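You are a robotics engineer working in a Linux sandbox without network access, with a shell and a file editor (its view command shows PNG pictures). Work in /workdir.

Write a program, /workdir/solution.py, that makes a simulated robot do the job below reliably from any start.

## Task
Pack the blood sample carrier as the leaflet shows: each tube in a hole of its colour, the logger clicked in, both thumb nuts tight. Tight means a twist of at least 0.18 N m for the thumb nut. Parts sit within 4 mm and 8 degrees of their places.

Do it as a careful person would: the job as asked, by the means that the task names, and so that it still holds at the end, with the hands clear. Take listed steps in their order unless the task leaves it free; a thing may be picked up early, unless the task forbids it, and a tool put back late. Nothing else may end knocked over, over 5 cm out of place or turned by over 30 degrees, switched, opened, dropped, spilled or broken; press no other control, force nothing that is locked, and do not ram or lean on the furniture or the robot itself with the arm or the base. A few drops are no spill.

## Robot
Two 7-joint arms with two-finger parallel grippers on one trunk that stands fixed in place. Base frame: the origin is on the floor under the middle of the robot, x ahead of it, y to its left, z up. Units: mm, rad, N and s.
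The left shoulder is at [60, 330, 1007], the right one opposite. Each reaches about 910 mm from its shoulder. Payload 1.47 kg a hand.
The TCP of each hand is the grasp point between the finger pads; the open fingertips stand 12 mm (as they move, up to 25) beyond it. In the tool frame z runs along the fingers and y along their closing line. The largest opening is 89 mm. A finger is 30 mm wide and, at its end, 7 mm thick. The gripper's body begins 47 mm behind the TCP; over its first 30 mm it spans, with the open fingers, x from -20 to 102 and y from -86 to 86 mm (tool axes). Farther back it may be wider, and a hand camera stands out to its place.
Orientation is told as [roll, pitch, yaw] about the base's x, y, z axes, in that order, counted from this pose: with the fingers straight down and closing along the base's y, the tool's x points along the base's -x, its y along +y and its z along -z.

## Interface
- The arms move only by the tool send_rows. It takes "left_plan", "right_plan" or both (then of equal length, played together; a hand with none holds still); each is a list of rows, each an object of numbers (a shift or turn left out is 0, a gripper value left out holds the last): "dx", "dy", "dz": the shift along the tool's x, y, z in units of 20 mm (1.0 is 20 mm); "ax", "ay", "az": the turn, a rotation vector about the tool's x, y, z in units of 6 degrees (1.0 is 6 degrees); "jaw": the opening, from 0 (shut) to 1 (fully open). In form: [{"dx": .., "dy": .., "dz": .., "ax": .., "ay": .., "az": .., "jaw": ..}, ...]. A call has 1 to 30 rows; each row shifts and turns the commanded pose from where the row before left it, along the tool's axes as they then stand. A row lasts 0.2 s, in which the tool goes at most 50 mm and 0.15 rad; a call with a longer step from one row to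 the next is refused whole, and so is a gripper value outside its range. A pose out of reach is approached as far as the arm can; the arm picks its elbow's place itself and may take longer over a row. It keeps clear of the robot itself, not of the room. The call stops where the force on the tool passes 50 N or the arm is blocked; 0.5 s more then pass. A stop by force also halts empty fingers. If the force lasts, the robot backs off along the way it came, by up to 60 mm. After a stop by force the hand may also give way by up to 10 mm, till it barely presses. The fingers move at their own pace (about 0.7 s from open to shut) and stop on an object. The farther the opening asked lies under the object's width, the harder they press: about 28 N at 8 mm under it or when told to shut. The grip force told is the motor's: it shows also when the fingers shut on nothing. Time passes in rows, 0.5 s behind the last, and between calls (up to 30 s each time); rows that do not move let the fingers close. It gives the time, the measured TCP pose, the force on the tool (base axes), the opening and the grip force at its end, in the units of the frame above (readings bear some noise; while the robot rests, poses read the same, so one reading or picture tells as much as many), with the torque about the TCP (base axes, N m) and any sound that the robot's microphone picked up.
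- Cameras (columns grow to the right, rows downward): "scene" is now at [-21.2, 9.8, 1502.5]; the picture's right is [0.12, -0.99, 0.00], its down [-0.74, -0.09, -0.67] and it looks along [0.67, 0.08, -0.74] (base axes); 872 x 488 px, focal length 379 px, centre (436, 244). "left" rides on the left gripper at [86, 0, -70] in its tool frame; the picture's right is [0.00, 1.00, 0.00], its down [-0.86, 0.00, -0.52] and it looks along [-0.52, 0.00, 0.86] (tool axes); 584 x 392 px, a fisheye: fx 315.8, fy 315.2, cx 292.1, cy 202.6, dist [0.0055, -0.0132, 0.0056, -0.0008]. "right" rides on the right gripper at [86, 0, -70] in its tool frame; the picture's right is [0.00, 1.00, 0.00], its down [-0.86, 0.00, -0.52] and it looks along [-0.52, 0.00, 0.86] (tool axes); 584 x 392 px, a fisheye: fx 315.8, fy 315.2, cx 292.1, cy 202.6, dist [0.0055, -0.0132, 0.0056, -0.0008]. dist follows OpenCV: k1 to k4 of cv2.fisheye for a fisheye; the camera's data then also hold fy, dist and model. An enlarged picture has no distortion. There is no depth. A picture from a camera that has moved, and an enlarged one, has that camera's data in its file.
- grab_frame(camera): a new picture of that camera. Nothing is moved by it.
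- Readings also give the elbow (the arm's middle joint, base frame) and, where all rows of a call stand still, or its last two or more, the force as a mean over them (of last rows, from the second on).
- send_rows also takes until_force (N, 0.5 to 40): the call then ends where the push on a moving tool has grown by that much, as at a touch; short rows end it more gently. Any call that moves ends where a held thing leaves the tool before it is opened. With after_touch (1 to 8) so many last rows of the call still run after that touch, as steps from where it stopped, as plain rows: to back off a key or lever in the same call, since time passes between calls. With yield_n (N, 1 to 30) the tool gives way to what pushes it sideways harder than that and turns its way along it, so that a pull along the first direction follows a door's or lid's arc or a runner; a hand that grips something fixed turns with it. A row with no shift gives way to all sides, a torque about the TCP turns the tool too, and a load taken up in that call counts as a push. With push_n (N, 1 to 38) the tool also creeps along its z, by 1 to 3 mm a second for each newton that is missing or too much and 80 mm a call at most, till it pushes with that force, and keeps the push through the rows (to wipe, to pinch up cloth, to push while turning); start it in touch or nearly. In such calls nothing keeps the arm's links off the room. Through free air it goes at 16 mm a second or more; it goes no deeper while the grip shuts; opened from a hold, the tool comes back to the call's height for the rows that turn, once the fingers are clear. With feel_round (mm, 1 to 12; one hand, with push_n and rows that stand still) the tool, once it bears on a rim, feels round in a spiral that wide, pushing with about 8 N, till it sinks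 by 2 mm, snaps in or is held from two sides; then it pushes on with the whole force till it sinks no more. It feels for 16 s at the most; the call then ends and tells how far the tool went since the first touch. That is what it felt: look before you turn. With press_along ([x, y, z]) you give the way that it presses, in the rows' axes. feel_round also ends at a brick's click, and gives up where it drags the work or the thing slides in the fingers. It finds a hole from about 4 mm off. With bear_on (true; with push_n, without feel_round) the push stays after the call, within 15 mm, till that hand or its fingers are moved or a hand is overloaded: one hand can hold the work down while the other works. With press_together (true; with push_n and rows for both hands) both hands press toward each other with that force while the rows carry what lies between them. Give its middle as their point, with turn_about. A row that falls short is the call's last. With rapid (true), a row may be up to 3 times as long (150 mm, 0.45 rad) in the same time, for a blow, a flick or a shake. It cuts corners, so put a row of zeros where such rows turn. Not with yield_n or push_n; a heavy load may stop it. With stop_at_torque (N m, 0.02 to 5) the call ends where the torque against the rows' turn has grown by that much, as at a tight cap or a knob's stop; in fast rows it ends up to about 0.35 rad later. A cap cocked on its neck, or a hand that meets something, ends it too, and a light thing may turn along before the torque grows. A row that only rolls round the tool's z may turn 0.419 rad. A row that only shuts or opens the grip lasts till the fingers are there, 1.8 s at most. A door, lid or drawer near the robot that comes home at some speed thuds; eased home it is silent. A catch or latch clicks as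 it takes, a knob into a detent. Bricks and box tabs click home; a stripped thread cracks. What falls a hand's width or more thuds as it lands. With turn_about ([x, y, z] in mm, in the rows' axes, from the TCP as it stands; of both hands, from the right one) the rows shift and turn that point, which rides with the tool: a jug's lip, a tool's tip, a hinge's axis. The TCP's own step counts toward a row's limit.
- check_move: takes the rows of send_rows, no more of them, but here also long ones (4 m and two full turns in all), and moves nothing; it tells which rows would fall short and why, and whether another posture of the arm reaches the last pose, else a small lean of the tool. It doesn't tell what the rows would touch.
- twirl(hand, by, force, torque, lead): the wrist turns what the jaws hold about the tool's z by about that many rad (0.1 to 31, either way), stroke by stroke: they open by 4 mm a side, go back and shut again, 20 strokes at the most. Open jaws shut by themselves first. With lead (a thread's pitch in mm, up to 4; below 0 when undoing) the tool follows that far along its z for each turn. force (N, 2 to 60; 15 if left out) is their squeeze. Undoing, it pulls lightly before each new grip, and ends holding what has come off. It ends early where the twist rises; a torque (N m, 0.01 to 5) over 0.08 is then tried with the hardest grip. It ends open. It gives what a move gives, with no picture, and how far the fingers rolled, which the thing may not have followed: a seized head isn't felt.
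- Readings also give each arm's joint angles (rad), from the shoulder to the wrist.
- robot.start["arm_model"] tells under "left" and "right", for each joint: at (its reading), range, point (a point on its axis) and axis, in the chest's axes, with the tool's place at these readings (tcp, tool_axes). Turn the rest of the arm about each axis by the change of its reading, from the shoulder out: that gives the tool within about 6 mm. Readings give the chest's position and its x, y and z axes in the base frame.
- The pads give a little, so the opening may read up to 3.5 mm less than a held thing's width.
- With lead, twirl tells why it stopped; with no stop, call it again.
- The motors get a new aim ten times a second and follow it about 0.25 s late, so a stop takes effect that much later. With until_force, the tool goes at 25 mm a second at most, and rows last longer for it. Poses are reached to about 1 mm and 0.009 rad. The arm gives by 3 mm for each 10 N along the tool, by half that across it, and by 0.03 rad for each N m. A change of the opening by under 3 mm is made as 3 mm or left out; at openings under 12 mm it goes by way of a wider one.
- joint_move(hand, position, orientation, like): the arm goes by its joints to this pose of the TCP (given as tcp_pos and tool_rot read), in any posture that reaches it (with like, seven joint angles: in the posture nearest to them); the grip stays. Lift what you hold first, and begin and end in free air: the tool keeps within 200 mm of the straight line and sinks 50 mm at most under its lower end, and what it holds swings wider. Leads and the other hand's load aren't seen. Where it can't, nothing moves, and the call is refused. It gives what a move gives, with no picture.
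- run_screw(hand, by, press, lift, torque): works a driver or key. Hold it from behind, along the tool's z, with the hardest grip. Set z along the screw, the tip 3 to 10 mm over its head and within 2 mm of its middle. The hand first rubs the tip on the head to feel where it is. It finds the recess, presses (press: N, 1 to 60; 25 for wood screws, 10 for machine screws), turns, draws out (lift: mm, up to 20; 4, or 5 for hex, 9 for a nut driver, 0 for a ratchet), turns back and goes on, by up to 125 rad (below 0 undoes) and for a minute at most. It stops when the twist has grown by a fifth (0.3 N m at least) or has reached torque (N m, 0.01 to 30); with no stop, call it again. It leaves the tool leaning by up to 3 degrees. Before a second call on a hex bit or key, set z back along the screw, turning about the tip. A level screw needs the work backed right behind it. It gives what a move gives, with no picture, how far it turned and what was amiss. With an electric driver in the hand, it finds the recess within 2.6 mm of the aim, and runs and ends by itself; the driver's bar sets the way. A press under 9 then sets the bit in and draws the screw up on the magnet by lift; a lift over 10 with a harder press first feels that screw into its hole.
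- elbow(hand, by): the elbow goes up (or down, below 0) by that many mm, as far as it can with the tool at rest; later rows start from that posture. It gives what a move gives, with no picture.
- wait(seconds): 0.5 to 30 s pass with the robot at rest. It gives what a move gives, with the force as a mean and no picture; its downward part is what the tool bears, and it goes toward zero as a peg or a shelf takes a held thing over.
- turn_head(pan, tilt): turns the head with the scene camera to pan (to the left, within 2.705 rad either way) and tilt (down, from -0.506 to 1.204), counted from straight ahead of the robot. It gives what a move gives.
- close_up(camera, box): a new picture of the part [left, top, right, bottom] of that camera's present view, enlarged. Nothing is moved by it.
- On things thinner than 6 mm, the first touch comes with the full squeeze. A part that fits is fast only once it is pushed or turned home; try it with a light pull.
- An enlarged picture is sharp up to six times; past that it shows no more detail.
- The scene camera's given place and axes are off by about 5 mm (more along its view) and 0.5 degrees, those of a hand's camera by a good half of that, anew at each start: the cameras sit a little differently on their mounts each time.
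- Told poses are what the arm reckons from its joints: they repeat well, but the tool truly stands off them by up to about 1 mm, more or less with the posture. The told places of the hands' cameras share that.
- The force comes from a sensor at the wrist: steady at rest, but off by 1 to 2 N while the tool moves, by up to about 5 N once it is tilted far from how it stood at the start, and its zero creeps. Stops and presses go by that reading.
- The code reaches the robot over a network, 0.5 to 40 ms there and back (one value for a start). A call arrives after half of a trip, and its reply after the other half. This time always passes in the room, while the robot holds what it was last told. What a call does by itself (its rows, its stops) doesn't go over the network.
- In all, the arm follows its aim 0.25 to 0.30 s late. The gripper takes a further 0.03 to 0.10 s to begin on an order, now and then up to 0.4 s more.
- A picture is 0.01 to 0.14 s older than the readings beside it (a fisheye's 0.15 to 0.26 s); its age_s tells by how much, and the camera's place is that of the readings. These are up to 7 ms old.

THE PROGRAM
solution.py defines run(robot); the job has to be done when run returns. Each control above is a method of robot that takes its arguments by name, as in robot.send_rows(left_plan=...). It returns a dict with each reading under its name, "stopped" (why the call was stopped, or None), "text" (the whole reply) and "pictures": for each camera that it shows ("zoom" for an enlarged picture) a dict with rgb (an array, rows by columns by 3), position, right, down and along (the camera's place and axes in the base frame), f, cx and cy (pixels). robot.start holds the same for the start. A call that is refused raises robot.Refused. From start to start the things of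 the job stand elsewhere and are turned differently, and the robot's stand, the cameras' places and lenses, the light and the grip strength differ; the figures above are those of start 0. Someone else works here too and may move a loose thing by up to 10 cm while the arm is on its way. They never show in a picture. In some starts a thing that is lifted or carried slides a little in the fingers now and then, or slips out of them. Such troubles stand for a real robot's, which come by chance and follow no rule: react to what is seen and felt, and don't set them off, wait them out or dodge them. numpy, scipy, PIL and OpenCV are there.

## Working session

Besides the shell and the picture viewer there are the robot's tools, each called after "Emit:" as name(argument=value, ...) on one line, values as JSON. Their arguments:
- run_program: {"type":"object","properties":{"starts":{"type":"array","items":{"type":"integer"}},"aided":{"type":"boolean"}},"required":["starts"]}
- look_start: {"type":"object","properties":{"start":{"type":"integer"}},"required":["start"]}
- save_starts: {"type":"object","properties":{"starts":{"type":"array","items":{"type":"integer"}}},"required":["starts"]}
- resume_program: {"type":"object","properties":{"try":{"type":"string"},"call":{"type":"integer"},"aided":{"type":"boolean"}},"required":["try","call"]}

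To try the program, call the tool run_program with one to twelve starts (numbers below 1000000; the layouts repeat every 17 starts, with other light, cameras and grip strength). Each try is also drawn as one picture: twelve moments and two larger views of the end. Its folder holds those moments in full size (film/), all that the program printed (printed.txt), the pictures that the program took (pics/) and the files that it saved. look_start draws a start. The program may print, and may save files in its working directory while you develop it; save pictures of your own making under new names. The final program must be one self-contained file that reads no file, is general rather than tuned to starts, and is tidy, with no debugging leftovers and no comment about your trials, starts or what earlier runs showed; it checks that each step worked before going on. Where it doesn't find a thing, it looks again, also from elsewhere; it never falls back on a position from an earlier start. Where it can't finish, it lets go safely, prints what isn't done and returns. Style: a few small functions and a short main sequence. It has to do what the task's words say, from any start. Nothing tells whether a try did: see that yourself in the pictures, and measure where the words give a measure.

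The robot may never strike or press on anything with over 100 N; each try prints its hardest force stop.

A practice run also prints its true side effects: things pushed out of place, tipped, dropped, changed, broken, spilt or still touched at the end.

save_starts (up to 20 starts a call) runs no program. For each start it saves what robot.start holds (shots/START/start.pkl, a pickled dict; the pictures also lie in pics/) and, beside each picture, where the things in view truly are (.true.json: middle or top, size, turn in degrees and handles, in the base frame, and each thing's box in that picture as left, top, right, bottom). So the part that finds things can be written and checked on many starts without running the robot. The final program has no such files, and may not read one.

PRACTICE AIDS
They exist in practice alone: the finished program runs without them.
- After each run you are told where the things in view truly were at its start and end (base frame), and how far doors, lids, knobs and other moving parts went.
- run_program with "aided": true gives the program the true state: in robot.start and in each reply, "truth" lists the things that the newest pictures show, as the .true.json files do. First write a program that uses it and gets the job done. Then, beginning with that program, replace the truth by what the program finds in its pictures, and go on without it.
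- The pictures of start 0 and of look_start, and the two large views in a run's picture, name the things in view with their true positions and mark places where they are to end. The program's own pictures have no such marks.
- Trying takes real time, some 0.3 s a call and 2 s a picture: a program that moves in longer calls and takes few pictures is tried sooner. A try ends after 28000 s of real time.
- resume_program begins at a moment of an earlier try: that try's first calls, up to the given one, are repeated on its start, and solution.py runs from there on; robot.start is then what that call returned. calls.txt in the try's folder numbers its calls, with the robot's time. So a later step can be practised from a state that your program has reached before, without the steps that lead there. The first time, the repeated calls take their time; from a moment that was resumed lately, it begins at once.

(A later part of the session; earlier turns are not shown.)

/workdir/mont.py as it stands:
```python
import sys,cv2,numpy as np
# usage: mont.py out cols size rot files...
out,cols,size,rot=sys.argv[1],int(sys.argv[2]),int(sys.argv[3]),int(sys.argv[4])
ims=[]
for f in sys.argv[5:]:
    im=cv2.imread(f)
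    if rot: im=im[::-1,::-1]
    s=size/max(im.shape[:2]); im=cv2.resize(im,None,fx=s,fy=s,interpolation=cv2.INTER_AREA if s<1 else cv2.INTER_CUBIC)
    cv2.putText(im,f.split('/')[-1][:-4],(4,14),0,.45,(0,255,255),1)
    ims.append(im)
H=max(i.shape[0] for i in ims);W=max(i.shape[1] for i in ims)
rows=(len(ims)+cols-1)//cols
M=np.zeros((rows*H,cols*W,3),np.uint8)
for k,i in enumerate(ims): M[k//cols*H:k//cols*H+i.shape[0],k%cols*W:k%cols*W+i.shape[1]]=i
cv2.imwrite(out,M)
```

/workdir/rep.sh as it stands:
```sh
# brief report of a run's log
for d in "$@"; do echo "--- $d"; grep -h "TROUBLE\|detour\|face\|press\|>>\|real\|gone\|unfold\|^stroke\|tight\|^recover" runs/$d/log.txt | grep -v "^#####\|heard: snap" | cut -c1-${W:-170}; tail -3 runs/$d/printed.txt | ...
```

Emit:
run_program(starts=[120,121,122,123,124,125,126,127,128,129,130,131])

```text
start 120: the program ran to its end; ended at 1194 s after 742 calls; force stops 0; side effects: none; picture: runs/045_start120/film.png
truly, at the start (base frame, mm): sample carrier middle [702.0, -89.0, 803.0], turned -95.0 degrees; white tube rack middle [598.0, 179.0, 761.0], turned -78.0 degrees; carrier lid middle [691.0, -401.0, 796.0], turned 109.0 degrees; purple sample tube middle [685.0, 120.0, 788.0], turned -90.0 degrees; purple sample tube middle [723.0, 80.0, 788.0], turned -90.0 degrees; red sample tube middle [685.0, 200.0, 788.0], turned -40.0 degrees; red sample tube middle [723.0, 160.0, 788.0], turned -40.0 degrees; yellow sample tube middle [685.0, 80.0, 788.0], turned -115.0 degrees; yellow sample tube middle [723.0, 200.0, 788.0], turned -115.0 degrees; green sample tube middle [685.0, 160.0, 788.0], turned -65.0 degrees; green sample tube middle [723.0, 120.0, 788.0], turned -65.0 degrees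; cool pack middle [562.0, -198.0, 784.0], turned -48.0 degrees; cool pack middle [555.0, -361.0, 784.0], turned 107.0 degrees; temperature logger middle [618.0, 59.0, 782.0], turned -79.0 degrees; thumb nut middle [797.0, 109.0, 749.0], turned 133.0 degrees; thumb nut middle [585.0, 2.0, 749.0], turned -46.0 degrees
truly, at the end (base frame, mm): sample carrier middle [702.0, -88.0, 803.0], turned -95.0 degrees; white tube rack middle [680.0, -87.0, 773.0], turned -95.0 degrees; carrier lid middle [703.0, -88.0, 822.0], turned 85.0 degrees; purple sample tube middle [671.0, -38.0, 802.0], turned -96.0 degrees; purple sample tube middle [698.0, -40.0, 802.0], turned -95.0 degrees; red sample tube middle [696.0, -72.0, 802.0], turned -15.0 degrees; red sample tube middle [668.0, -69.0, 802.0], turned -52.0 degrees; yellow sample tube middle [693.0, -104.0, 802.0], turned -58.0 degrees; yellow sample tube middle [666.0, -101.0, 802.0], turned -117.0 degrees; green sample tube middle [690.0, -135.0, 802.0], turned -8.0 degrees; green sample tube middle [663.0, -134.0, 802.0], turned -71.0 degrees; cool pack middle [732.0, -143.0, 796.0], turned -95.0 degrees; cool pack middle [741.0, -38.0, 796.0], turned 85.0 degrees; temperature logger middle [736.0, -91.0, 794.0], turned -95.0 degrees; thumb nut middle [694.0, -182.0, 860.0], turned 69.0 degrees; thumb nut middle [709.0, 5.0, 860.0], turned -51.0 degrees
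The carrier is packed.

start 121: the program ran to its end; ended at 1088 s after 881 calls; force stops 0; side effects: none; picture: runs/045_start121/film.png
truly, at the start (base frame, mm): sample carrier middle [696.0, 58.0, 803.0], turned 3.0 degrees; white tube rack middle [576.0, 285.0, 761.0], turned -90.0 degrees; carrier lid middle [724.0, -228.0, 796.0], turned -109.0 degrees; purple sample tube middle [662.0, 355.0, 788.0], turned -105.0 degrees; purple sample tube middle [688.0, 307.0, 788.0], turned -105.0 degrees; red sample tube middle [684.0, 432.0, 788.0], turned -55.0 degrees; red sample tube middle [710.0, 384.0, 788.0], turned -55.0 degrees; yellow sample tube middle [652.0, 317.0, 788.0], turned -130.0 degrees; yellow sample tube middle [720.0, 422.0, 788.0], turned -130.0 degrees; green sample tube middle [673.0, 394.0, 788.0], turned -80.0 degrees; green sample tube middle [699.0, 345.0, 788.0], turned -80.0 degrees; cool pack middle [530.0, -28.0, 784.0], turned 107.0 degrees; cool pack middle [574.0, -277.0, 784.0], turned -120.0 degrees; temperature logger middle [675.0, 196.0, 782.0], turned -126.0 degrees; thumb nut middle [548.0, 151.0, 749.0], turned 126.0 degrees; thumb nut middle [547.0, -111.0, 749.0], turned 96.0 degrees
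truly, at the end (base frame, mm): sample carrier middle [696.0, 58.0, 803.0], turned 3.0 degrees; white tube rack middle [698.0, 36.0, 773.0], turned 3.0 degrees; carrier lid middle [724.0, -228.0, 796.0], turned -109.0 degrees; purple sample tube middle [650.0, 20.0, 802.0], turned 167.0 degrees; purple sample tube middle [649.0, 48.0, 802.0], turned -104.0 degrees; red sample tube middle [681.0, 49.0, 802.0], turned -49.0 degrees; red sample tube middle [682.0, 21.0, 802.0], turned -52.0 degrees; yellow sample tube middle [713.0, 51.0, 802.0], turned -127.0 degrees; yellow sample tube middle [715.0, 23.0, 802.0], turned -138.0 degrees; green sample tube middle [746.0, 24.0, 802.0], turned -78.0 degrees; green sample tube middle [745.0, 52.0, 802.0], turned -78.0 degrees; cool pack middle [642.0, 89.0, 796.0], turned 3.0 degrees; cool pack middle [747.0, 94.0, 796.0], turned -177.0 degrees; temperature logger middle [704.0, 152.0, 764.0], turned 8.0 degrees; thumb nut middle [548.0, 151.0, 749.0], turned 126.0 degrees; thumb nut middle [547.0, -111.0, 749.0], turned 96.0 degrees
Trouble (put in the logger): stopped in row 2 (left hand): the held thing left the tool; the commanded pose is now the measured one
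Trouble (put in the logger): no logger found
Trouble (put in the logger): no logger found
Trouble (put in the logger): no logger found
Trouble (put in the logger): no logger found
Trouble (put in the logger): no logger found
Not done: put in the logger; click the logger in; put on the lid; put on a thumb nut; put on a thumb nut; tighten a thumb nut; tighten a thumb nut

start 122: the program ran to its end; ended at 1137 s after 731 calls; force stops 0; side effects: none; picture: runs/045_start122/film.png
truly, at the start (base frame, mm): sample carrier middle [714.0, 9.0, 803.0], turned -95.0 degrees; white tube rack middle [594.0, 364.0, 761.0], turned 112.0 degrees; carrier lid middle [743.0, -261.0, 796.0], turned -101.0 degrees; purple sample tube middle [703.0, 248.0, 788.0], turned -79.0 degrees; purple sample tube middle [747.0, 215.0, 788.0], turned -79.0 degrees; red sample tube middle [688.0, 326.0, 788.0], turned -29.0 degrees; red sample tube middle [733.0, 294.0, 788.0], turned -29.0 degrees; yellow sample tube middle [710.0, 208.0, 788.0], turned -104.0 degrees; yellow sample tube middle [725.0, 333.0, 788.0], turned -104.0 degrees; green sample tube middle [695.0, 287.0, 788.0], turned -54.0 degrees; green sample tube middle [740.0, 255.0, 788.0], turned -54.0 degrees; cool pack middle [568.0, -166.0, 784.0], turned 115.0 degrees; cool pack middle [585.0, -381.0, 784.0], turned -68.0 degrees; temperature logger middle [636.0, 181.0, 782.0], turned -91.0 degrees; thumb nut middle [595.0, 65.0, 749.0], turned 9.0 degrees; thumb nut middle [585.0, 4.0, 749.0], turned 53.0 degrees
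truly, at the end (base frame, mm): sample carrier middle [713.0, 9.0, 803.0], turned -95.0 degrees; white tube rack middle [691.0, 11.0, 773.0], turned -95.0 degrees; carrier lid middle [714.0, 9.0, 822.0], turned -94.0 degrees; purple sample tube middle [681.0, 61.0, 802.0], turned -54.0 degrees; purple sample tube middle [709.0, 58.0, 802.0], turned -54.0 degrees; red sample tube middle [706.0, 26.0, 802.0], turned -32.0 degrees; red sample tube middle [678.0, 28.0, 802.0], turned -31.0 degrees; yellow sample tube middle [676.0, -3.0, 802.0], turned -113.0 degrees; yellow sample tube middle [703.0, -6.0, 802.0], turned -113.0 degrees; green sample tube middle [701.0, -38.0, 802.0], turned -55.0 degrees; green sample tube middle [673.0, -36.0, 802.0], turned -52.0 degrees; cool pack middle [752.0, 60.0, 796.0], turned 85.0 degrees; cool pack middle [744.0, -47.0, 796.0], turned -95.0 degrees; temperature logger middle [747.0, 6.0, 794.0], turned -96.0 degrees; thumb nut middle [706.0, -85.0, 860.0], turned -82.0 degrees; thumb nut middle [721.0, 103.0, 860.0], turned 76.0 degrees
Trouble (put on a thumb nut): the thumb nut is not in the grip
The carrier is packed.

start 123: the program ran to its end; ended at 1110 s after 705 calls; force stops 0; side effects: none; picture: runs/045_start123/film.png
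truly, at the start (base frame, mm): sample carrier middle [665.0, -26.0, 803.0], turned -84.0 degrees; white tube rack middle [551.0, 216.0, 761.0], turned 82.0 degrees; carrier lid middle [676.0, -331.0, 796.0], turned 95.0 degrees; purple sample tube middle [718.0, 261.0, 788.0], turned -115.0 degrees; purple sample tube middle [735.0, 208.0, 788.0], turned -115.0 degrees; red sample tube middle [752.0, 333.0, 788.0], turned -65.0 degrees; red sample tube middle [769.0, 281.0, 788.0], turned -65.0 degrees; yellow sample tube middle [701.0, 225.0, 788.0], turned -140.0 degrees; yellow sample tube middle [786.0, 317.0, 788.0], turned -140.0 degrees; green sample tube middle [735.0, 297.0, 788.0], turned -90.0 degrees; green sample tube middle [752.0, 245.0, 788.0], turned -90.0 degrees; cool pack middle [543.0, -398.0, 784.0], turned 125.0 degrees; cool pack middle [537.0, -251.0, 784.0], turned -178.0 degrees; temperature logger middle [527.0, 38.0, 782.0], turned -93.0 degrees; thumb nut middle [561.0, -185.0, 749.0], turned -64.0 degrees; thumb nut middle [787.0, 84.0, 749.0], turned -7.0 degrees
truly, at the end (base frame, mm): sample carrier middle [664.0, -26.0, 803.0], turned -84.0 degrees; white tube rack middle [642.0, -29.0, 773.0], turned -84.0 degrees; carrier lid middle [665.0, -25.0, 822.0], turned 96.0 degrees; purple sample tube middle [650.0, 21.0, 802.0], turned -137.0 degrees; purple sample tube middle [623.0, 18.0, 802.0], turned -76.0 degrees; red sample tube middle [626.0, -15.0, 802.0], turned -83.0 degrees; red sample tube middle [654.0, -11.0, 802.0], turned -116.0 degrees; yellow sample tube middle [630.0, -47.0, 802.0], turned -128.0 degrees; yellow sample tube middle [657.0, -43.0, 802.0], turned 136.0 degrees; green sample tube middle [661.0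, -75.0, 802.0], turned -174.0 degrees; green sample tube middle [633.0, -78.0, 802.0], turned -82.0 degrees; cool pack middle [693.0, 31.0, 796.0], turned 96.0 degrees; cool pack middle [704.0, -75.0, 796.0], turned 96.0 degrees; temperature logger middle [698.0, -22.0, 794.0], turned -84.0 degrees; thumb nut middle [654.0, 68.0, 860.0], turned -22.0 degrees; thumb nut middle [674.0, -119.0, 860.0], turned -94.0 degrees
The carrier is packed.

start 124: the program ran to its end; ended at 1132 s after 710 calls; force stops 0; side effects: none; picture: runs/045_start124/film.png
truly, at the start (base frame, mm): sample carrier middle [710.0, 8.0, 803.0], turned -80.0 degrees; white tube rack middle [550.0, 279.0, 761.0], turned -80.0 degrees; carrier lid middle [685.0, -393.0, 796.0], turned 167.0 degrees; purple sample tube middle [671.0, 251.0, 788.0], turned -88.0 degrees; purple sample tube middle [711.0, 213.0, 788.0], turned -88.0 degrees; red sample tube middle [668.0, 331.0, 788.0], turned -38.0 degrees; red sample tube middle [708.0, 293.0, 788.0], turned -38.0 degrees; yellow sample tube middle [673.0, 211.0, 788.0], turned -113.0 degrees; yellow sample tube middle [706.0, 333.0, 788.0], turned -113.0 degrees; green sample tube middle [670.0, 291.0, 788.0], turned -63.0 degrees; green sample tube middle [709.0, 253.0, 788.0], turned -63.0 degrees; cool pack middle [559.0, -251.0, 784.0], turned 174.0 degrees; cool pack middle [677.0, -223.0, 784.0], turned -150.0 degrees; temperature logger middle [587.0, 111.0, 782.0], turned -102.0 degrees; thumb nut middle [772.0, -166.0, 749.0], turned -155.0 degrees; thumb nut middle [525.0, 120.0, 749.0], turned -52.0 degrees
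truly, at the end (base frame, mm): sample carrier middle [709.0, 8.0, 803.0], turned -81.0 degrees; white tube rack middle [687.0, 4.0, 773.0], turned -80.0 degrees; carrier lid middle [709.0, 8.0, 822.0], turned 99.0 degrees; purple sample tube middle [664.0, 49.0, 802.0], turned -77.0 degrees; purple sample tube middle [692.0, 55.0, 802.0], turned -139.0 degrees; red sample tube middle [698.0, 23.0, 802.0], turned -117.0 degrees; red sample tube middle [670.0, 18.0, 802.0], turned -33.0 degrees; yellow sample tube middle [675.0, -14.0, 802.0], turned -103.0 degrees; yellow sample tube middle [704.0, -9.0, 802.0], turned 166.0 degrees; green sample tube middle [709.0, -40.0, 802.0], turned -143.0 degrees; green sample tube middle [681.0, -45.0, 802.0], turned -123.0 degrees; cool pack middle [752.0, -39.0, 796.0], turned 100.0 degrees; cool pack middle [734.0, 66.0, 796.0], turned -81.0 degrees; temperature logger middle [742.0, 14.0, 794.0], turned -81.0 degrees; thumb nut middle [724.0, -85.0, 860.0], turned 154.0 degrees; thumb nut middle [693.0, 101.0, 860.0], turned -45.0 degrees
The carrier is packed.

start 125: the program ran to its end; ended at 1306 s after 828 calls; force stops 0; side effects: none; picture: runs/045_start125/film.png
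truly, at the start (base frame, mm): sample carrier middle [682.0, 46.0, 803.0], turned -90.0 degrees; white tube rack middle [560.0, 250.0, 761.0], turned -109.0 degrees; carrier lid middle [696.0, -279.0, 796.0], turned 98.0 degrees; purple sample tube middle [698.0, 278.0, 788.0], turned -127.0 degrees; purple sample tube middle [705.0, 223.0, 788.0], turned -127.0 degrees; red sample tube middle [747.0, 342.0, 788.0], turned -77.0 degrees; red sample tube middle [753.0, 287.0, 788.0], turned -77.0 degrees; yellow sample tube middle [674.0, 246.0, 788.0], turned -152.0 degrees; yellow sample tube middle [777.0, 319.0, 788.0], turned -152.0 degrees; green sample tube middle [723.0, 310.0, 788.0], turned -102.0 degrees; green sample tube middle [729.0, 255.0, 788.0], turned -102.0 degrees; cool pack middle [544.0, -175.0, 784.0], turned 120.0 degrees; cool pack middle [806.0, 4.0, 784.0], turned 96.0 degrees; temperature logger middle [519.0, 83.0, 782.0], turned -82.0 degrees; thumb nut middle [570.0, 33.0, 749.0], turned -115.0 degrees; thumb nut middle [779.0, 122.0, 749.0], turned -122.0 degrees
truly, at the end (base frame, mm): sample carrier middle [680.0, 47.0, 803.0], turned -90.0 degrees; white tube rack middle [658.0, 47.0, 773.0], turned -90.0 degrees; carrier lid middle [681.0, 47.0, 822.0], turned 90.0 degrees; purple sample tube middle [644.0, 95.0, 802.0], turned -127.0 degrees; purple sample tube middle [672.0, 95.0, 802.0], turned 176.0 degrees; red sample tube middle [672.0, 63.0, 802.0], turned -167.0 degrees; red sample tube middle [643.0, 63.0, 802.0], turned -83.0 degrees; yellow sample tube middle [643.0, 30.0, 802.0], turned -162.0 degrees; yellow sample tube middle [672.0, 31.0, 802.0], turned 119.0 degrees; green sample tube middle [673.0, -1.0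, 802.0], turned 168.0 degrees; green sample tube middle [644.0, -2.0, 802.0], turned -109.0 degrees; cool pack middle [715.0, 99.0, 796.0], turned 90.0 degrees; cool pack middle [715.0, -6.0, 796.0], turned 90.0 degrees; temperature logger middle [714.0, 47.0, 794.0], turned -90.0 degrees; thumb nut middle [681.0, -47.0, 860.0], turned -172.0 degrees; thumb nut middle [680.0, 141.0, 860.0], turned 155.0 degrees
Trouble (make the thumb nuts reachable): the fingers met something at the thumb nut
Trouble (make the thumb nuts reachable): the fingers met something at the thumb nut
Trouble (put on a thumb nut): the thumb nut is not where it was
The carrier is packed.

start 126: the program ran to its end; ended at 1159 s after 727 calls; force stops 0; side effects: none; picture: runs/045_start126/film.png
truly, at the start (base frame, mm): sample carrier middle [697.0, -26.0, 803.0], turned -109.0 degrees; white tube rack middle [579.0, 245.0, 761.0], turned 86.0 degrees; carrier lid middle [678.0, -330.0, 796.0], turned 85.0 degrees; purple sample tube middle [718.0, 212.0, 788.0], turned -83.0 degrees; purple sample tube middle [760.0, 177.0, 788.0], turned -83.0 degrees; red sample tube middle [708.0, 291.0, 788.0], turned -33.0 degrees; red sample tube middle [751.0, 256.0, 788.0], turned -33.0 degrees; yellow sample tube middle [722.0, 172.0, 788.0], turned -108.0 degrees; yellow sample tube middle [746.0, 296.0, 788.0], turned -108.0 degrees; green sample tube middle [713.0, 252.0, 788.0], turned -58.0 degrees; green sample tube middle [755.0, 216.0, 788.0], turned -58.0 degrees; cool pack middle [545.0, -108.0, 784.0], turned -19.0 degrees; cool pack middle [567.0, -182.0, 784.0], turned -68.0 degrees; temperature logger middle [582.0, 130.0, 782.0], turned -65.0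 degrees; thumb nut middle [565.0, 76.0, 749.0], turned -147.0 degrees; thumb nut middle [527.0, -296.0, 749.0], turned 95.0 degrees
truly, at the end (base frame, mm): sample carrier middle [696.0, -24.0, 803.0], turned -109.0 degrees; white tube rack middle [676.0, -18.0, 773.0], turned -109.0 degrees; carrier lid middle [697.0, -24.0, 822.0], turned 71.0 degrees; purple sample tube middle [705.0, 22.0, 802.0], turned -70.0 degrees; purple sample tube middle [678.0, 31.0, 802.0], turned -100.0 degrees; red sample tube middle [694.0, -8.0, 802.0], turned -50.0 degrees; red sample tube middle [667.0, 1.0, 802.0], turned -46.0 degrees; yellow sample tube middle [684.0, -38.0, 802.0], turned -68.0 degrees; yellow sample tube middle [657.0, -28.0, 802.0], turned -136.0 degrees; green sample tube middle [673.0, -68.0, 802.0], turned -80.0 degrees; green sample tube middle [647.0, -59.0, 802.0], turned -80.0 degrees; cool pack middle [746.0, 14.0, 796.0], turned 72.0 degrees; cool pack middle [712.0, -85.0, 796.0], turned -109.0 degrees; temperature logger middle [729.0, -35.0, 794.0], turned -109.0 degrees; thumb nut middle [727.0, 65.0, 860.0], turned -126.0 degrees; thumb nut middle [666.0, -113.0, 860.0], turned 78.0 degrees
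The carrier is packed.

start 127: the program ran to its end; ended at 1178 s after 742 calls; force stops 0; side effects: none; picture: runs/045_start127/film.png
truly, at the start (base frame, mm): sample carrier middle [612.0, -96.0, 803.0], turned -91.0 degrees; white tube rack middle [732.0, 84.0, 761.0], turned -174.0 degrees; carrier lid middle [775.0, -351.0, 796.0], turned 0.0 degrees; purple sample tube middle [649.0, 207.0, 788.0], turned -97.0 degrees; purple sample tube middle [682.0, 162.0, 788.0], turned -97.0 degrees; red sample tube middle [658.0, 286.0, 788.0], turned -47.0 degrees; red sample tube middle [691.0, 242.0, 788.0], turned -47.0 degrees; yellow sample tube middle [644.0, 167.0, 788.0], turned -122.0 degrees; yellow sample tube middle [696.0, 281.0, 788.0], turned -122.0 degrees; green sample tube middle [653.0, 246.0, 788.0], turned -72.0 degrees; green sample tube middle [686.0, 202.0, 788.0], turned -72.0 degrees; cool pack middle [516.0, -277.0, 784.0], turned -100.0 degrees; cool pack middle [581.0, -359.0, 784.0], turned 64.0 degrees; temperature logger middle [575.0, 131.0, 782.0], turned -81.0 degrees; thumb nut middle [713.0, -160.0, 749.0], turned 155.0 degrees; thumb nut middle [798.0, 233.0, 749.0], turned -90.0 degrees
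truly, at the end (base frame, mm): sample carrier middle [611.0, -95.0, 803.0], turned -91.0 degrees; white tube rack middle [588.0, -96.0, 773.0], turned -91.0 degrees; carrier lid middle [611.0, -95.0, 822.0], turned 89.0 degrees; purple sample tube middle [575.0, -48.0, 802.0], turned -95.0 degrees; purple sample tube middle [603.0, -48.0, 802.0], turned -159.0 degrees; red sample tube middle [603.0, -80.0, 802.0], turned -138.0 degrees; red sample tube middle [575.0, -80.0, 802.0], turned -44.0 degrees; yellow sample tube middle [574.0, -112.0, 802.0], turned -119.0 degrees; yellow sample tube middle [602.0, -112.0, 802.0], turned 148.0 degrees; green sample tube middle [601.0, -145.0, 802.0], turned -162.0 degrees; green sample tube middle [573.0, -144.0, 802.0], turned -66.0 degrees; cool pack middle [647.0, -43.0, 796.0], turned -91.0 degrees; cool pack middle [645.0, -149.0, 796.0], turned 89.0 degrees; temperature logger middle [645.0, -96.0, 794.0], turned -91.0 degrees; thumb nut middle [609.0, -189.0, 860.0], turned 118.0 degrees; thumb nut middle [613.0, -1.0, 860.0], turned -150.0 degrees
Trouble (put on the lid): the lid is not where it was
Trouble (put on a thumb nut): the fingers met something at the thumb nut
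Trouble (put on a thumb nut): no hand can bring the thumb nut to its place
The carrier is packed.

start 128: the program ran to its end; ended at 1093 s after 706 calls; force stops 0; side effects: none; picture: runs/045_start128/film.png
truly, at the start (base frame, mm): sample carrier middle [696.0, 102.0, 803.0], turned -69.0 degrees; white tube rack middle [564.0, 403.0, 761.0], turned -108.0 degrees; carrier lid middle [722.0, -181.0, 796.0], turned -78.0 degrees; purple sample tube middle [694.0, 322.0, 788.0], turned -64.0 degrees; purple sample tube middle [746.0, 302.0, 788.0], turned -64.0 degrees; red sample tube middle [660.0, 394.0, 788.0], turned -14.0 degrees; red sample tube middle [711.0, 374.0, 788.0], turned -14.0 degrees; yellow sample tube middle [712.0, 286.0, 788.0], turned -89.0 degrees; yellow sample tube middle [694.0, 410.0, 788.0], turned -89.0 degrees; green sample tube middle [677.0, 358.0, 788.0], turned -39.0 degrees; green sample tube middle [728.0, 338.0, 788.0], turned -39.0 degrees; cool pack middle [553.0, -88.0, 784.0], turned -10.0 degrees; cool pack middle [562.0, -184.0, 784.0], turned -147.0 degrees; temperature logger middle [562.0, 183.0, 782.0], turned -59.0 degrees; thumb nut middle [558.0, 124.0, 749.0], turned 156.0 degrees; thumb nut middle [574.0, -298.0, 749.0], turned 179.0 degrees
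truly, at the end (base frame, mm): sample carrier middle [695.0, 101.0, 803.0], turned -69.0 degrees; white tube rack middle [674.0, 93.0, 773.0], turned -69.0 degrees; carrier lid middle [696.0, 101.0, 822.0], turned -70.0 degrees; purple sample tube middle [670.0, 143.0, 802.0], turned -134.0 degrees; purple sample tube middle [644.0, 132.0, 802.0], turned -74.0 degrees; red sample tube middle [682.0, 113.0, 802.0], turned -114.0 degrees; red sample tube middle [655.0, 103.0, 802.0], turned -25.0 degrees; yellow sample tube middle [693.0, 83.0, 802.0], turned -157.0 degrees; yellow sample tube middle [667.0, 73.0, 802.0], turned -70.0 degrees; green sample tube middle [705.0, 53.0, 802.0], turned -109.0 degrees; green sample tube middle [679.0, 43.0, 802.0], turned -19.0 degrees; cool pack middle [709.0, 162.0, 796.0], turned 111.0 degrees; cool pack middle [746.0, 63.0, 796.0], turned -69.0 degrees; temperature logger middle [726.0, 113.0, 794.0], turned -70.0 degrees; thumb nut middle [661.0, 189.0, 860.0], turned 114.0 degrees; thumb nut middle [728.0, 13.0, 860.0], turned 144.0 degrees
The carrier is packed.

start 129: the program ran to its end; ended at 1338 s after 799 calls; force stops 0; side effects: none; picture: runs/045_start129/film.png
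truly, at the start (base frame, mm): sample carrier middle [719.0, -93.0, 803.0], turned -102.0 degrees; white tube rack middle [603.0, 176.0, 761.0], turned 111.0 degrees; carrier lid middle [691.0, -330.0, 796.0], turned 23.0 degrees; purple sample tube middle [715.0, 143.0, 788.0], turned -100.0 degrees; purple sample tube middle [745.0, 97.0, 788.0], turned -100.0 degrees; red sample tube middle [729.0, 222.0, 788.0], turned -50.0 degrees; red sample tube middle [759.0, 175.0, 788.0], turned -50.0 degrees; yellow sample tube middle [707.0, 103.0, 788.0], turned -125.0 degrees; yellow sample tube middle [766.0, 215.0, 788.0], turned -125.0 degrees; green sample tube middle [722.0, 182.0, 788.0], turned -75.0 degrees; green sample tube middle [752.0, 136.0, 788.0], turned -75.0 degrees; cool pack middle [626.0, -497.0, 784.0], turned -174.0 degrees; cool pack middle [550.0, -161.0, 784.0], turned -17.0 degrees; temperature logger middle [597.0, 52.0, 782.0], turned -91.0 degrees; thumb nut middle [603.0, -71.0, 749.0], turned -164.0 degrees; thumb nut middle [540.0, 63.0, 749.0], turned -166.0 degrees
truly, at the end (base frame, mm): sample carrier middle [718.0, -91.0, 803.0], turned -102.0 degrees; white tube rack middle [696.0, -88.0, 773.0], turned -102.0 degrees; carrier lid middle [718.0, -91.0, 822.0], turned 78.0 degrees; purple sample tube middle [693.0, -38.0, 802.0], turned -115.0 degrees; purple sample tube middle [720.0, -44.0, 802.0], turned -113.0 degrees; red sample tube middle [713.0, -74.0, 802.0], turned -35.0 degrees; red sample tube middle [686.0, -69.0, 802.0], turned -56.0 degrees; yellow sample tube middle [707.0, -106.0, 802.0], turned -78.0 degrees; yellow sample tube middle [679.0, -101.0, 802.0], turned -141.0 degrees; green sample tube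 middle [700.0, -138.0, 802.0], turned -78.0 degrees; green sample tube middle [673.0, -132.0, 802.0], turned -56.0 degrees; cool pack middle [741.0, -150.0, 796.0], turned -101.0 degrees; cool pack middle [761.0, -47.0, 796.0], turned -102.0 degrees; temperature logger middle [751.0, -98.0, 794.0], turned -101.0 degrees; thumb nut middle [699.0, -184.0, 860.0], turned 153.0 degrees; thumb nut middle [736.0, 1.0, 860.0], turned -177.0 degrees
The carrier is packed.

start 130: the program ran to its end; ended at 1168 s after 732 calls; force stops 0; side effects: none; picture: runs/045_start130/film.png
truly, at the start (base frame, mm): sample carrier middle [675.0, -106.0, 803.0], turned -89.0 degrees; white tube rack middle [579.0, 150.0, 761.0], turned -92.0 degrees; carrier lid middle [650.0, -356.0, 796.0], turned 91.0 degrees; purple sample tube middle [667.0, 135.0, 788.0], turned -82.0 degrees; purple sample tube middle [710.0, 100.0, 788.0], turned -82.0 degrees; red sample tube middle [657.0, 214.0, 788.0], turned -32.0 degrees; red sample tube middle [700.0, 180.0, 788.0], turned -32.0 degrees; yellow sample tube middle [673.0, 95.0, 788.0], turned -107.0 degrees; yellow sample tube middle [694.0, 219.0, 788.0], turned -107.0 degrees; green sample tube middle [662.0, 174.0, 788.0], turned -57.0 degrees; green sample tube middle [705.0, 140.0, 788.0], turned -57.0 degrees; cool pack middle [544.0, -237.0, 784.0], turned 116.0 degrees; cool pack middle [544.0, -478.0, 784.0], turned -90.0 degrees; temperature logger middle [558.0, -3.0, 782.0], turned -91.0 degrees; thumb nut middle [566.0, -59.0, 749.0], turned 85.0 degrees; thumb nut middle [531.0, -324.0, 749.0], turned -67.0 degrees
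truly, at the end (base frame, mm): sample carrier middle [675.0, -106.0, 803.0], turned -89.0 degrees; white tube rack middle [653.0, -106.0, 773.0], turned -89.0 degrees; carrier lid middle [675.0, -105.0, 822.0], turned 91.0 degrees; purple sample tube middle [638.0, -58.0, 802.0], turned -50.0 degrees; purple sample tube middle [665.0, -57.0, 802.0], turned -144.0 degrees; red sample tube middle [666.0, -90.0, 802.0], turned -110.0 degrees; red sample tube middle [638.0, -89.0, 802.0], turned -91.0 degrees; yellow sample tube middle [667.0, -121.0, 802.0], turned -50.0 degrees; yellow sample tube middle [639.0, -122.0, 802.0], turned -169.0 degrees; green sample tube middle [668.0, -153.0, 802.0], turned 5.0 degrees; green sample tube middle [640.0, -154.0, 802.0], turned -52.0 degrees; cool pack middle [710.0, -158.0, 796.0], turned 90.0 degrees; cool pack middle [709.0, -52.0, 796.0], turned -90.0 degrees; temperature logger middle [709.0, -105.0, 794.0], turned -90.0 degrees; thumb nut middle [676.0, -200.0, 860.0], turned 16.0 degrees; thumb nut middle [674.0, -12.0, 860.0], turned -72.0 degrees
Trouble (put in a purple tube): stopped in row 5 (left hand): the held thing left the tool; the commanded pose is now the measured one
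The carrier is packed.

start 131: the program ran to its end; ended at 1152 s after 718 calls; force stops 0; side effects: none; picture: runs/045_start131/film.png
truly, at the start (base frame, mm): sample carrier middle [660.0, 27.0, 803.0], turned -91.0 degrees; white tube rack middle [549.0, 295.0, 761.0], turned -91.0 degrees; carrier lid middle [752.0, -288.0, 796.0], turned 148.0 degrees; purple sample tube middle [661.0, 254.0, 788.0], turned -79.0 degrees; purple sample tube middle [706.0, 222.0, 788.0], turned -79.0 degrees; red sample tube middle [646.0, 333.0, 788.0], turned -29.0 degrees; red sample tube middle [691.0, 301.0, 788.0], turned -29.0 degrees; yellow sample tube middle [669.0, 215.0, 788.0], turned -104.0 degrees; yellow sample tube middle [684.0, 340.0, 788.0], turned -104.0 degrees; green sample tube middle [654.0, 294.0, 788.0], turned -54.0 degrees; green sample tube middle [699.0, 261.0, 788.0], turned -54.0 degrees; cool pack middle [797.0, 126.0, 784.0], turned -96.0 degrees; cool pack middle [546.0, -140.0, 784.0], turned -140.0 degrees; temperature logger middle [563.0, 147.0, 782.0], turned -75.0 degrees; thumb nut middle [522.0, -245.0, 749.0], turned -57.0 degrees; thumb nut middle [550.0, 59.0, 749.0], turned -142.0 degrees
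truly, at the end (base frame, mm): sample carrier middle [659.0, 27.0, 803.0], turned -91.0 degrees; white tube rack middle [636.0, 27.0, 773.0], turned -91.0 degrees; carrier lid middle [660.0, 26.0, 822.0], turned 90.0 degrees; purple sample tube middle [651.0, 76.0, 802.0], turned -107.0 degrees; purple sample tube middle [622.0, 75.0, 802.0], turned -80.0 degrees; red sample tube middle [651.0, 43.0, 802.0], turned -121.0 degrees; red sample tube middle [622.0, 43.0, 802.0], turned -27.0 degrees; yellow sample tube middle [622.0, 11.0, 802.0], turned -105.0 degrees; yellow sample tube middle [650.0, 11.0, 802.0], turned 167.0 degrees; green sample tube middle [650.0, -21.0, 802.0], turned -143.0 degrees; green sample tube middle [621.0, -21.0, 802.0], turned -58.0 degrees; cool pack middle [693.0, -27.0, 796.0], turned -90.0 degrees; cool pack middle [694.0, 79.0, 796.0], turned -91.0 degrees; temperature logger middle [693.0, 26.0, 794.0], turned -91.0 degrees; thumb nut middle [660.0, 121.0, 860.0], turned -53.0 degrees; thumb nut middle [658.0, -67.0, 860.0], turned 128.0 degrees
Trouble (put on the lid): the lid is not where it was
The carrier is packed.
```

```bash
cd /workdir && sh rep.sh 045_start121 045_start122 045_start125 045_start127 045_start130 045_start131; grep -n -B12 -A12 "left the tool" runs/045_start121/log.txt | cut -c1-190 | head -60
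```

```text
--- 045_start121
face 0.84 0.00 1.00 #53
   >> 622.30 ['stopped in row 2 (left hand): the held thing left the tool; the commanded pose is now the measured one'] 
TROUBLE stopped in row 2 (left hand): the held thing left the tool; the commanded pose is now the measured one 
TROUBLE no logger found 
TROUBLE no logger found 
TROUBLE no logger found 
TROUBLE no logger found 
TROUBLE no logger found 
real 553.93 cpu 18.02 
--- 045_start122
face 0.86 0.00 1.00 #53
pressed [2.9 -1.2 1.3] [-1.4, 1.0, 1.2] snap <752.1 2.7 864.6|166.5 -44.6 29.4> 
TROUBLE the thumb nut is not in the grip 
stroke left 5.00 58.58 -96.56 
stroke right 0.00 112.46 -70.88 
real 646.66 cpu 12.63 
--- 045_start125
detour <540.0 -60.0 740.0|0.0 0.0 -30.0> 
TROUBLE the fingers met something at the thumb nut 
detour <540.0 -60.0 740.0|0.0 0.0 -30.0> 
TROUBLE the fingers met something at the thumb nut 
detour <540.0 -60.0 740.0|0.0 0.0 -30.0> 
detour <540.0 -180.0 740.0|-0.0 -0.0 -90.0> 
face 0.87 1.00 1.00 #65
pressed [1.3 -1.0 0.1] [0.1, 0.4, 0.4] snap <724.6 44.7 863.2|176.5 -23.2 15.4> 
TROUBLE the thumb nut is not where it was 
stroke left 0.00 74.79 -108.56 
stroke right 0.00 116.22 -67.13 
real 722.52 cpu 15.73 
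--- 045_start127
face 1.00 0.00 1.00 #53
pressed [0.8 1.3 0.1] [0.3, 0.4, 0.0] snap <647.6 -97.1 861.0|178.5 23.5 0.0> 
TROUBLE the lid is not where it was 
TROUBLE the fingers met something at the thumb nut 
TROUBLE no hand can bring the thumb nut to its place 
stroke left 0.00 60.69 -122.65 
stroke right 0.00 105.92 -77.42 
real 697.29 cpu 13.55 
--- 045_start130
   >> 154.80 ['stopped in row 5 (left hand): the held thing left the tool; the commanded pose is now the measured one'] 
TROUBLE stopped in row 5 (left hand): the held thing left the tool; the commanded pose is now the measured one 
face 0.86 0.00 1.00 #62
pressed [0.0 -0.4 -0.3] [-0.2, 0.0, 0.8] snap <709.3 -104.2 861.0|178.5 23.5 0.0> 
   >> 719.90 ['the right tool went since the first touch: [-1.5, -0.8, -7.6]', 'stopped in row 3 (right hand): it sank and bears again, or is held from two sides; the com
stroke right 0.00 119.14 -64.21 
stroke right 0.00 103.71 -79.63 
real 701.09 cpu 13.30 
--- 045_start131
face 0.85 1.00 1.00 #53
pressed [1.6 -0.5 0.2] [-0.1, 0.0, 0.5] snap <706.4 21.3 862.2|177.6 -23.4 7.8> 
TROUBLE the lid is not where it was 
stroke left 0.00 72.30 -111.05 
stroke right 0.00 115.19 -68.16 
real 677.14 cpu 12.64 
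154-  held 0.97 0.57 <0.2 -0.2 1.3|0.0 0.7 -0.1> carrier 0.99 0.27 <696.8 59.4 740.0|-0.0 -0.0 2.7> #57
155-    gap [-0.6 -0.2 15.5] [-0.003 0.001 0.001] [1.2, -1.1, 0.0] 
156-    gap [-0.4 -0.5 11.1] [-0.001 0.003 0.002] [0.5, -0.4, 1.2] 
157-  held 0.97 0.59 <0.5 -0.2 1.5|0.1 1.9 -0.1> carrier 0.99 0.27 <696.9 59.2 740.0|-0.0 -0.0 2.7> #58
158-    gap [-0.2 -0.4 15.7] [-0.002 -0.001 0.002] [1.4, -0.2, 0.5] 
159-    gap [0.3 -0.1 11.2] [-0.003 0.002 0.002] [0.2, -0.2, 1.1] 
160-  held 0.89 0.59 <0.7 -0.6 0.9|0.3 2.5 -0.2> carrier 1.00 0.26 <696.7 59.3 740.0|-0.0 -0.0 2.7> #59
161-    gap [2.8 -2.2 30.0] [-0.009 -0.010 0.004] [0.3, -0.2, 0.7] 
162-    gap [3.7 -2.9 30.2] [-0.011 -0.011 0.002] [0.3, -0.4, 0.7] 
163-  held 0.41 0.61 <0.7 -0.6 0.6|0.2 0.3 -0.3> carrier 1.00 0.26 <696.8 59.2 740.0|-0.0 -0.0 2.7> #60
164-    gap [1.2 -2.0 31.2] [-0.004 -0.011 -0.001] [0.1, -0.3, 1.5] 
165-    gap [1.3 -4.5 31.9] [-0.006 -0.011 -0.001] [-0.1, -1.0, 2.3] 
166:   >> 622.30 ['stopped in row 2 (left hand): the held thing left the tool; the commanded pose is now the measured one'] 
167:TROUBLE stopped in row 2 (left hand): the held thing left the tool; the commanded pose is now the measured one 
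168-##### put in the logger 491 
169-review 0.94 <696.6 59.5 740.0|-0.0 -0.0 2.7> <696.8 59.2 740.0|-0.0 -0.0 2.7> #61
170-review 0.94 <696.6 59.5 740.0|-0.0 -0.0 2.7> <696.8 59.2 740.0|-0.0 -0.0 2.7> #62
171-  placed 0.33 0.60 <-0.2 -4.5 -0.1|0.6 0.1 -0.1> #63
172-survey #64
173-survey #65
174-survey #66
175-survey #67
176-survey #68
177-survey #69
178-survey #70
179-survey #71
```

View /workdir/runs/045_start121/film.png

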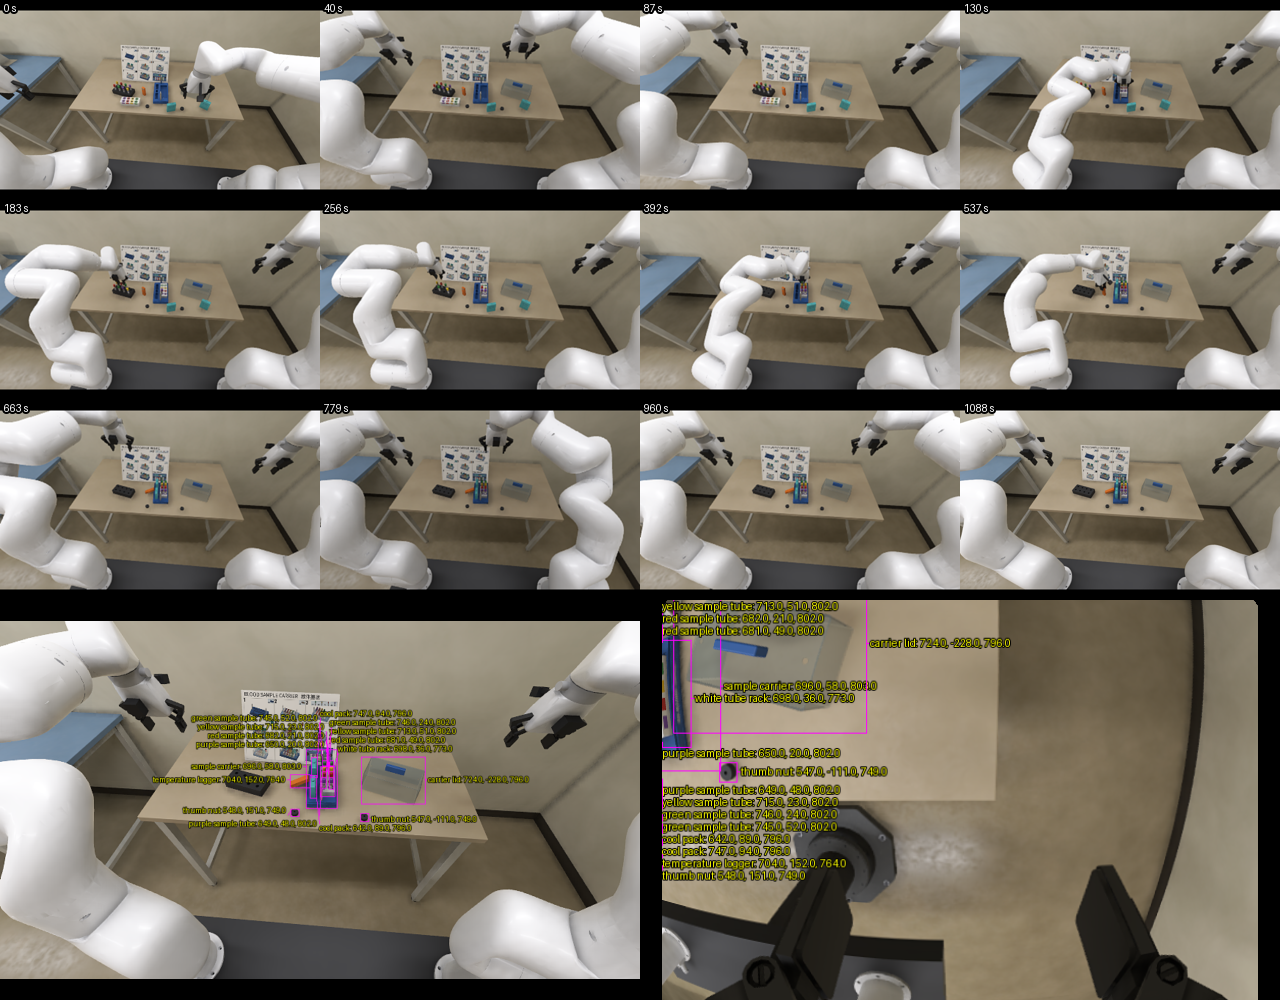

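```bash
cd /workdir && sed -n 140,166p runs/045_start121/log.txt | cut -c1-190; cd runs/045_start121; python3 ../../mont.py /workdir/m.png 3 520 1 o054.jpg o055.jpg o056.jpg o058.jpg o059.jpg o060.jpg
```

```text
    gap [0.1 -0.5 16.0] [-0.002 -0.001 0.002] [0.1, -0.1, -0.6] 
    gap [-0.1 -0.7 0.4] [-0.004 0.001 0.001] [-0.2, 0.3, 3.4] 
  placed 0.94 0.73 <0.3 -0.3 0.9|-0.4 0.0 0.0> #52
##### put in the logger 407 
face 0.84 0.00 1.00 #53
== logger left 3.28 width 16 lean 5.00 drop 0 [-0.8 0.0 0.5 1.7 0.1 1.2 -0.4] 
  at logger 1.00 1.00 <676.9 197.9 740.0|0.0 -0.0 -124.9> #54
  at logger 1.00 1.00 <676.6 197.8 740.0|0.0 -0.0 -125.2> #55
  gripped 16.00 23.00 <-0.3 -0.5 0.4|-0.1 0.0 0.1> 
  held 0.98 0.55 <0.2 -0.2 1.8|0.1 -0.2 -0.1> carrier 0.97 0.28 <696.9 59.2 740.0|-0.0 -0.0 2.7> #56
    gap [-0.4 0.1 15.4] [0.001 -0.001 0.002] [1.1, -0.2, -0.4] 
    gap [0.2 -0.9 10.1] [-0.001 -0.001 0.002] [0.5, -0.1, 0.9] 
    gap [0.3 0.2 15.6] [0.000 -0.002 0.001] [-0.1, -0.4, 0.0] 
    gap [0.3 0.2 12.2] [0.000 -0.002 0.001] [0.0, -0.4, 0.8] 
  held 0.97 0.57 <0.2 -0.2 1.3|0.0 0.7 -0.1> carrier 0.99 0.27 <696.8 59.4 740.0|-0.0 -0.0 2.7> #57
    gap [-0.6 -0.2 15.5] [-0.003 0.001 0.001] [1.2, -1.1, 0.0] 
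    gap [-0.4 -0.5 11.1] [-0.001 0.003 0.002] [0.5, -0.4, 1.2] 
  held 0.97 0.59 <0.5 -0.2 1.5|0.1 1.9 -0.1> carrier 0.99 0.27 <696.9 59.2 740.0|-0.0 -0.0 2.7> #58
    gap [-0.2 -0.4 15.7] [-0.002 -0.001 0.002] [1.4, -0.2, 0.5] 
    gap [0.3 -0.1 11.2] [-0.003 0.002 0.002] [0.2, -0.2, 1.1] 
  held 0.89 0.59 <0.7 -0.6 0.9|0.3 2.5 -0.2> carrier 1.00 0.26 <696.7 59.3 740.0|-0.0 -0.0 2.7> #59
    gap [2.8 -2.2 30.0] [-0.009 -0.010 0.004] [0.3, -0.2, 0.7] 
    gap [3.7 -2.9 30.2] [-0.011 -0.011 0.002] [0.3, -0.4, 0.7] 
  held 0.41 0.61 <0.7 -0.6 0.6|0.2 0.3 -0.3> carrier 1.00 0.26 <696.8 59.2 740.0|-0.0 -0.0 2.7> #60
    gap [1.2 -2.0 31.2] [-0.004 -0.011 -0.001] [0.1, -0.3, 1.5] 
    gap [1.3 -4.5 31.9] [-0.006 -0.011 -0.001] [-0.1, -1.0, 2.3] 
   >> 622.30 ['stopped in row 2 (left hand): the held thing left the tool; the commanded pose is now the measured one'] 
```

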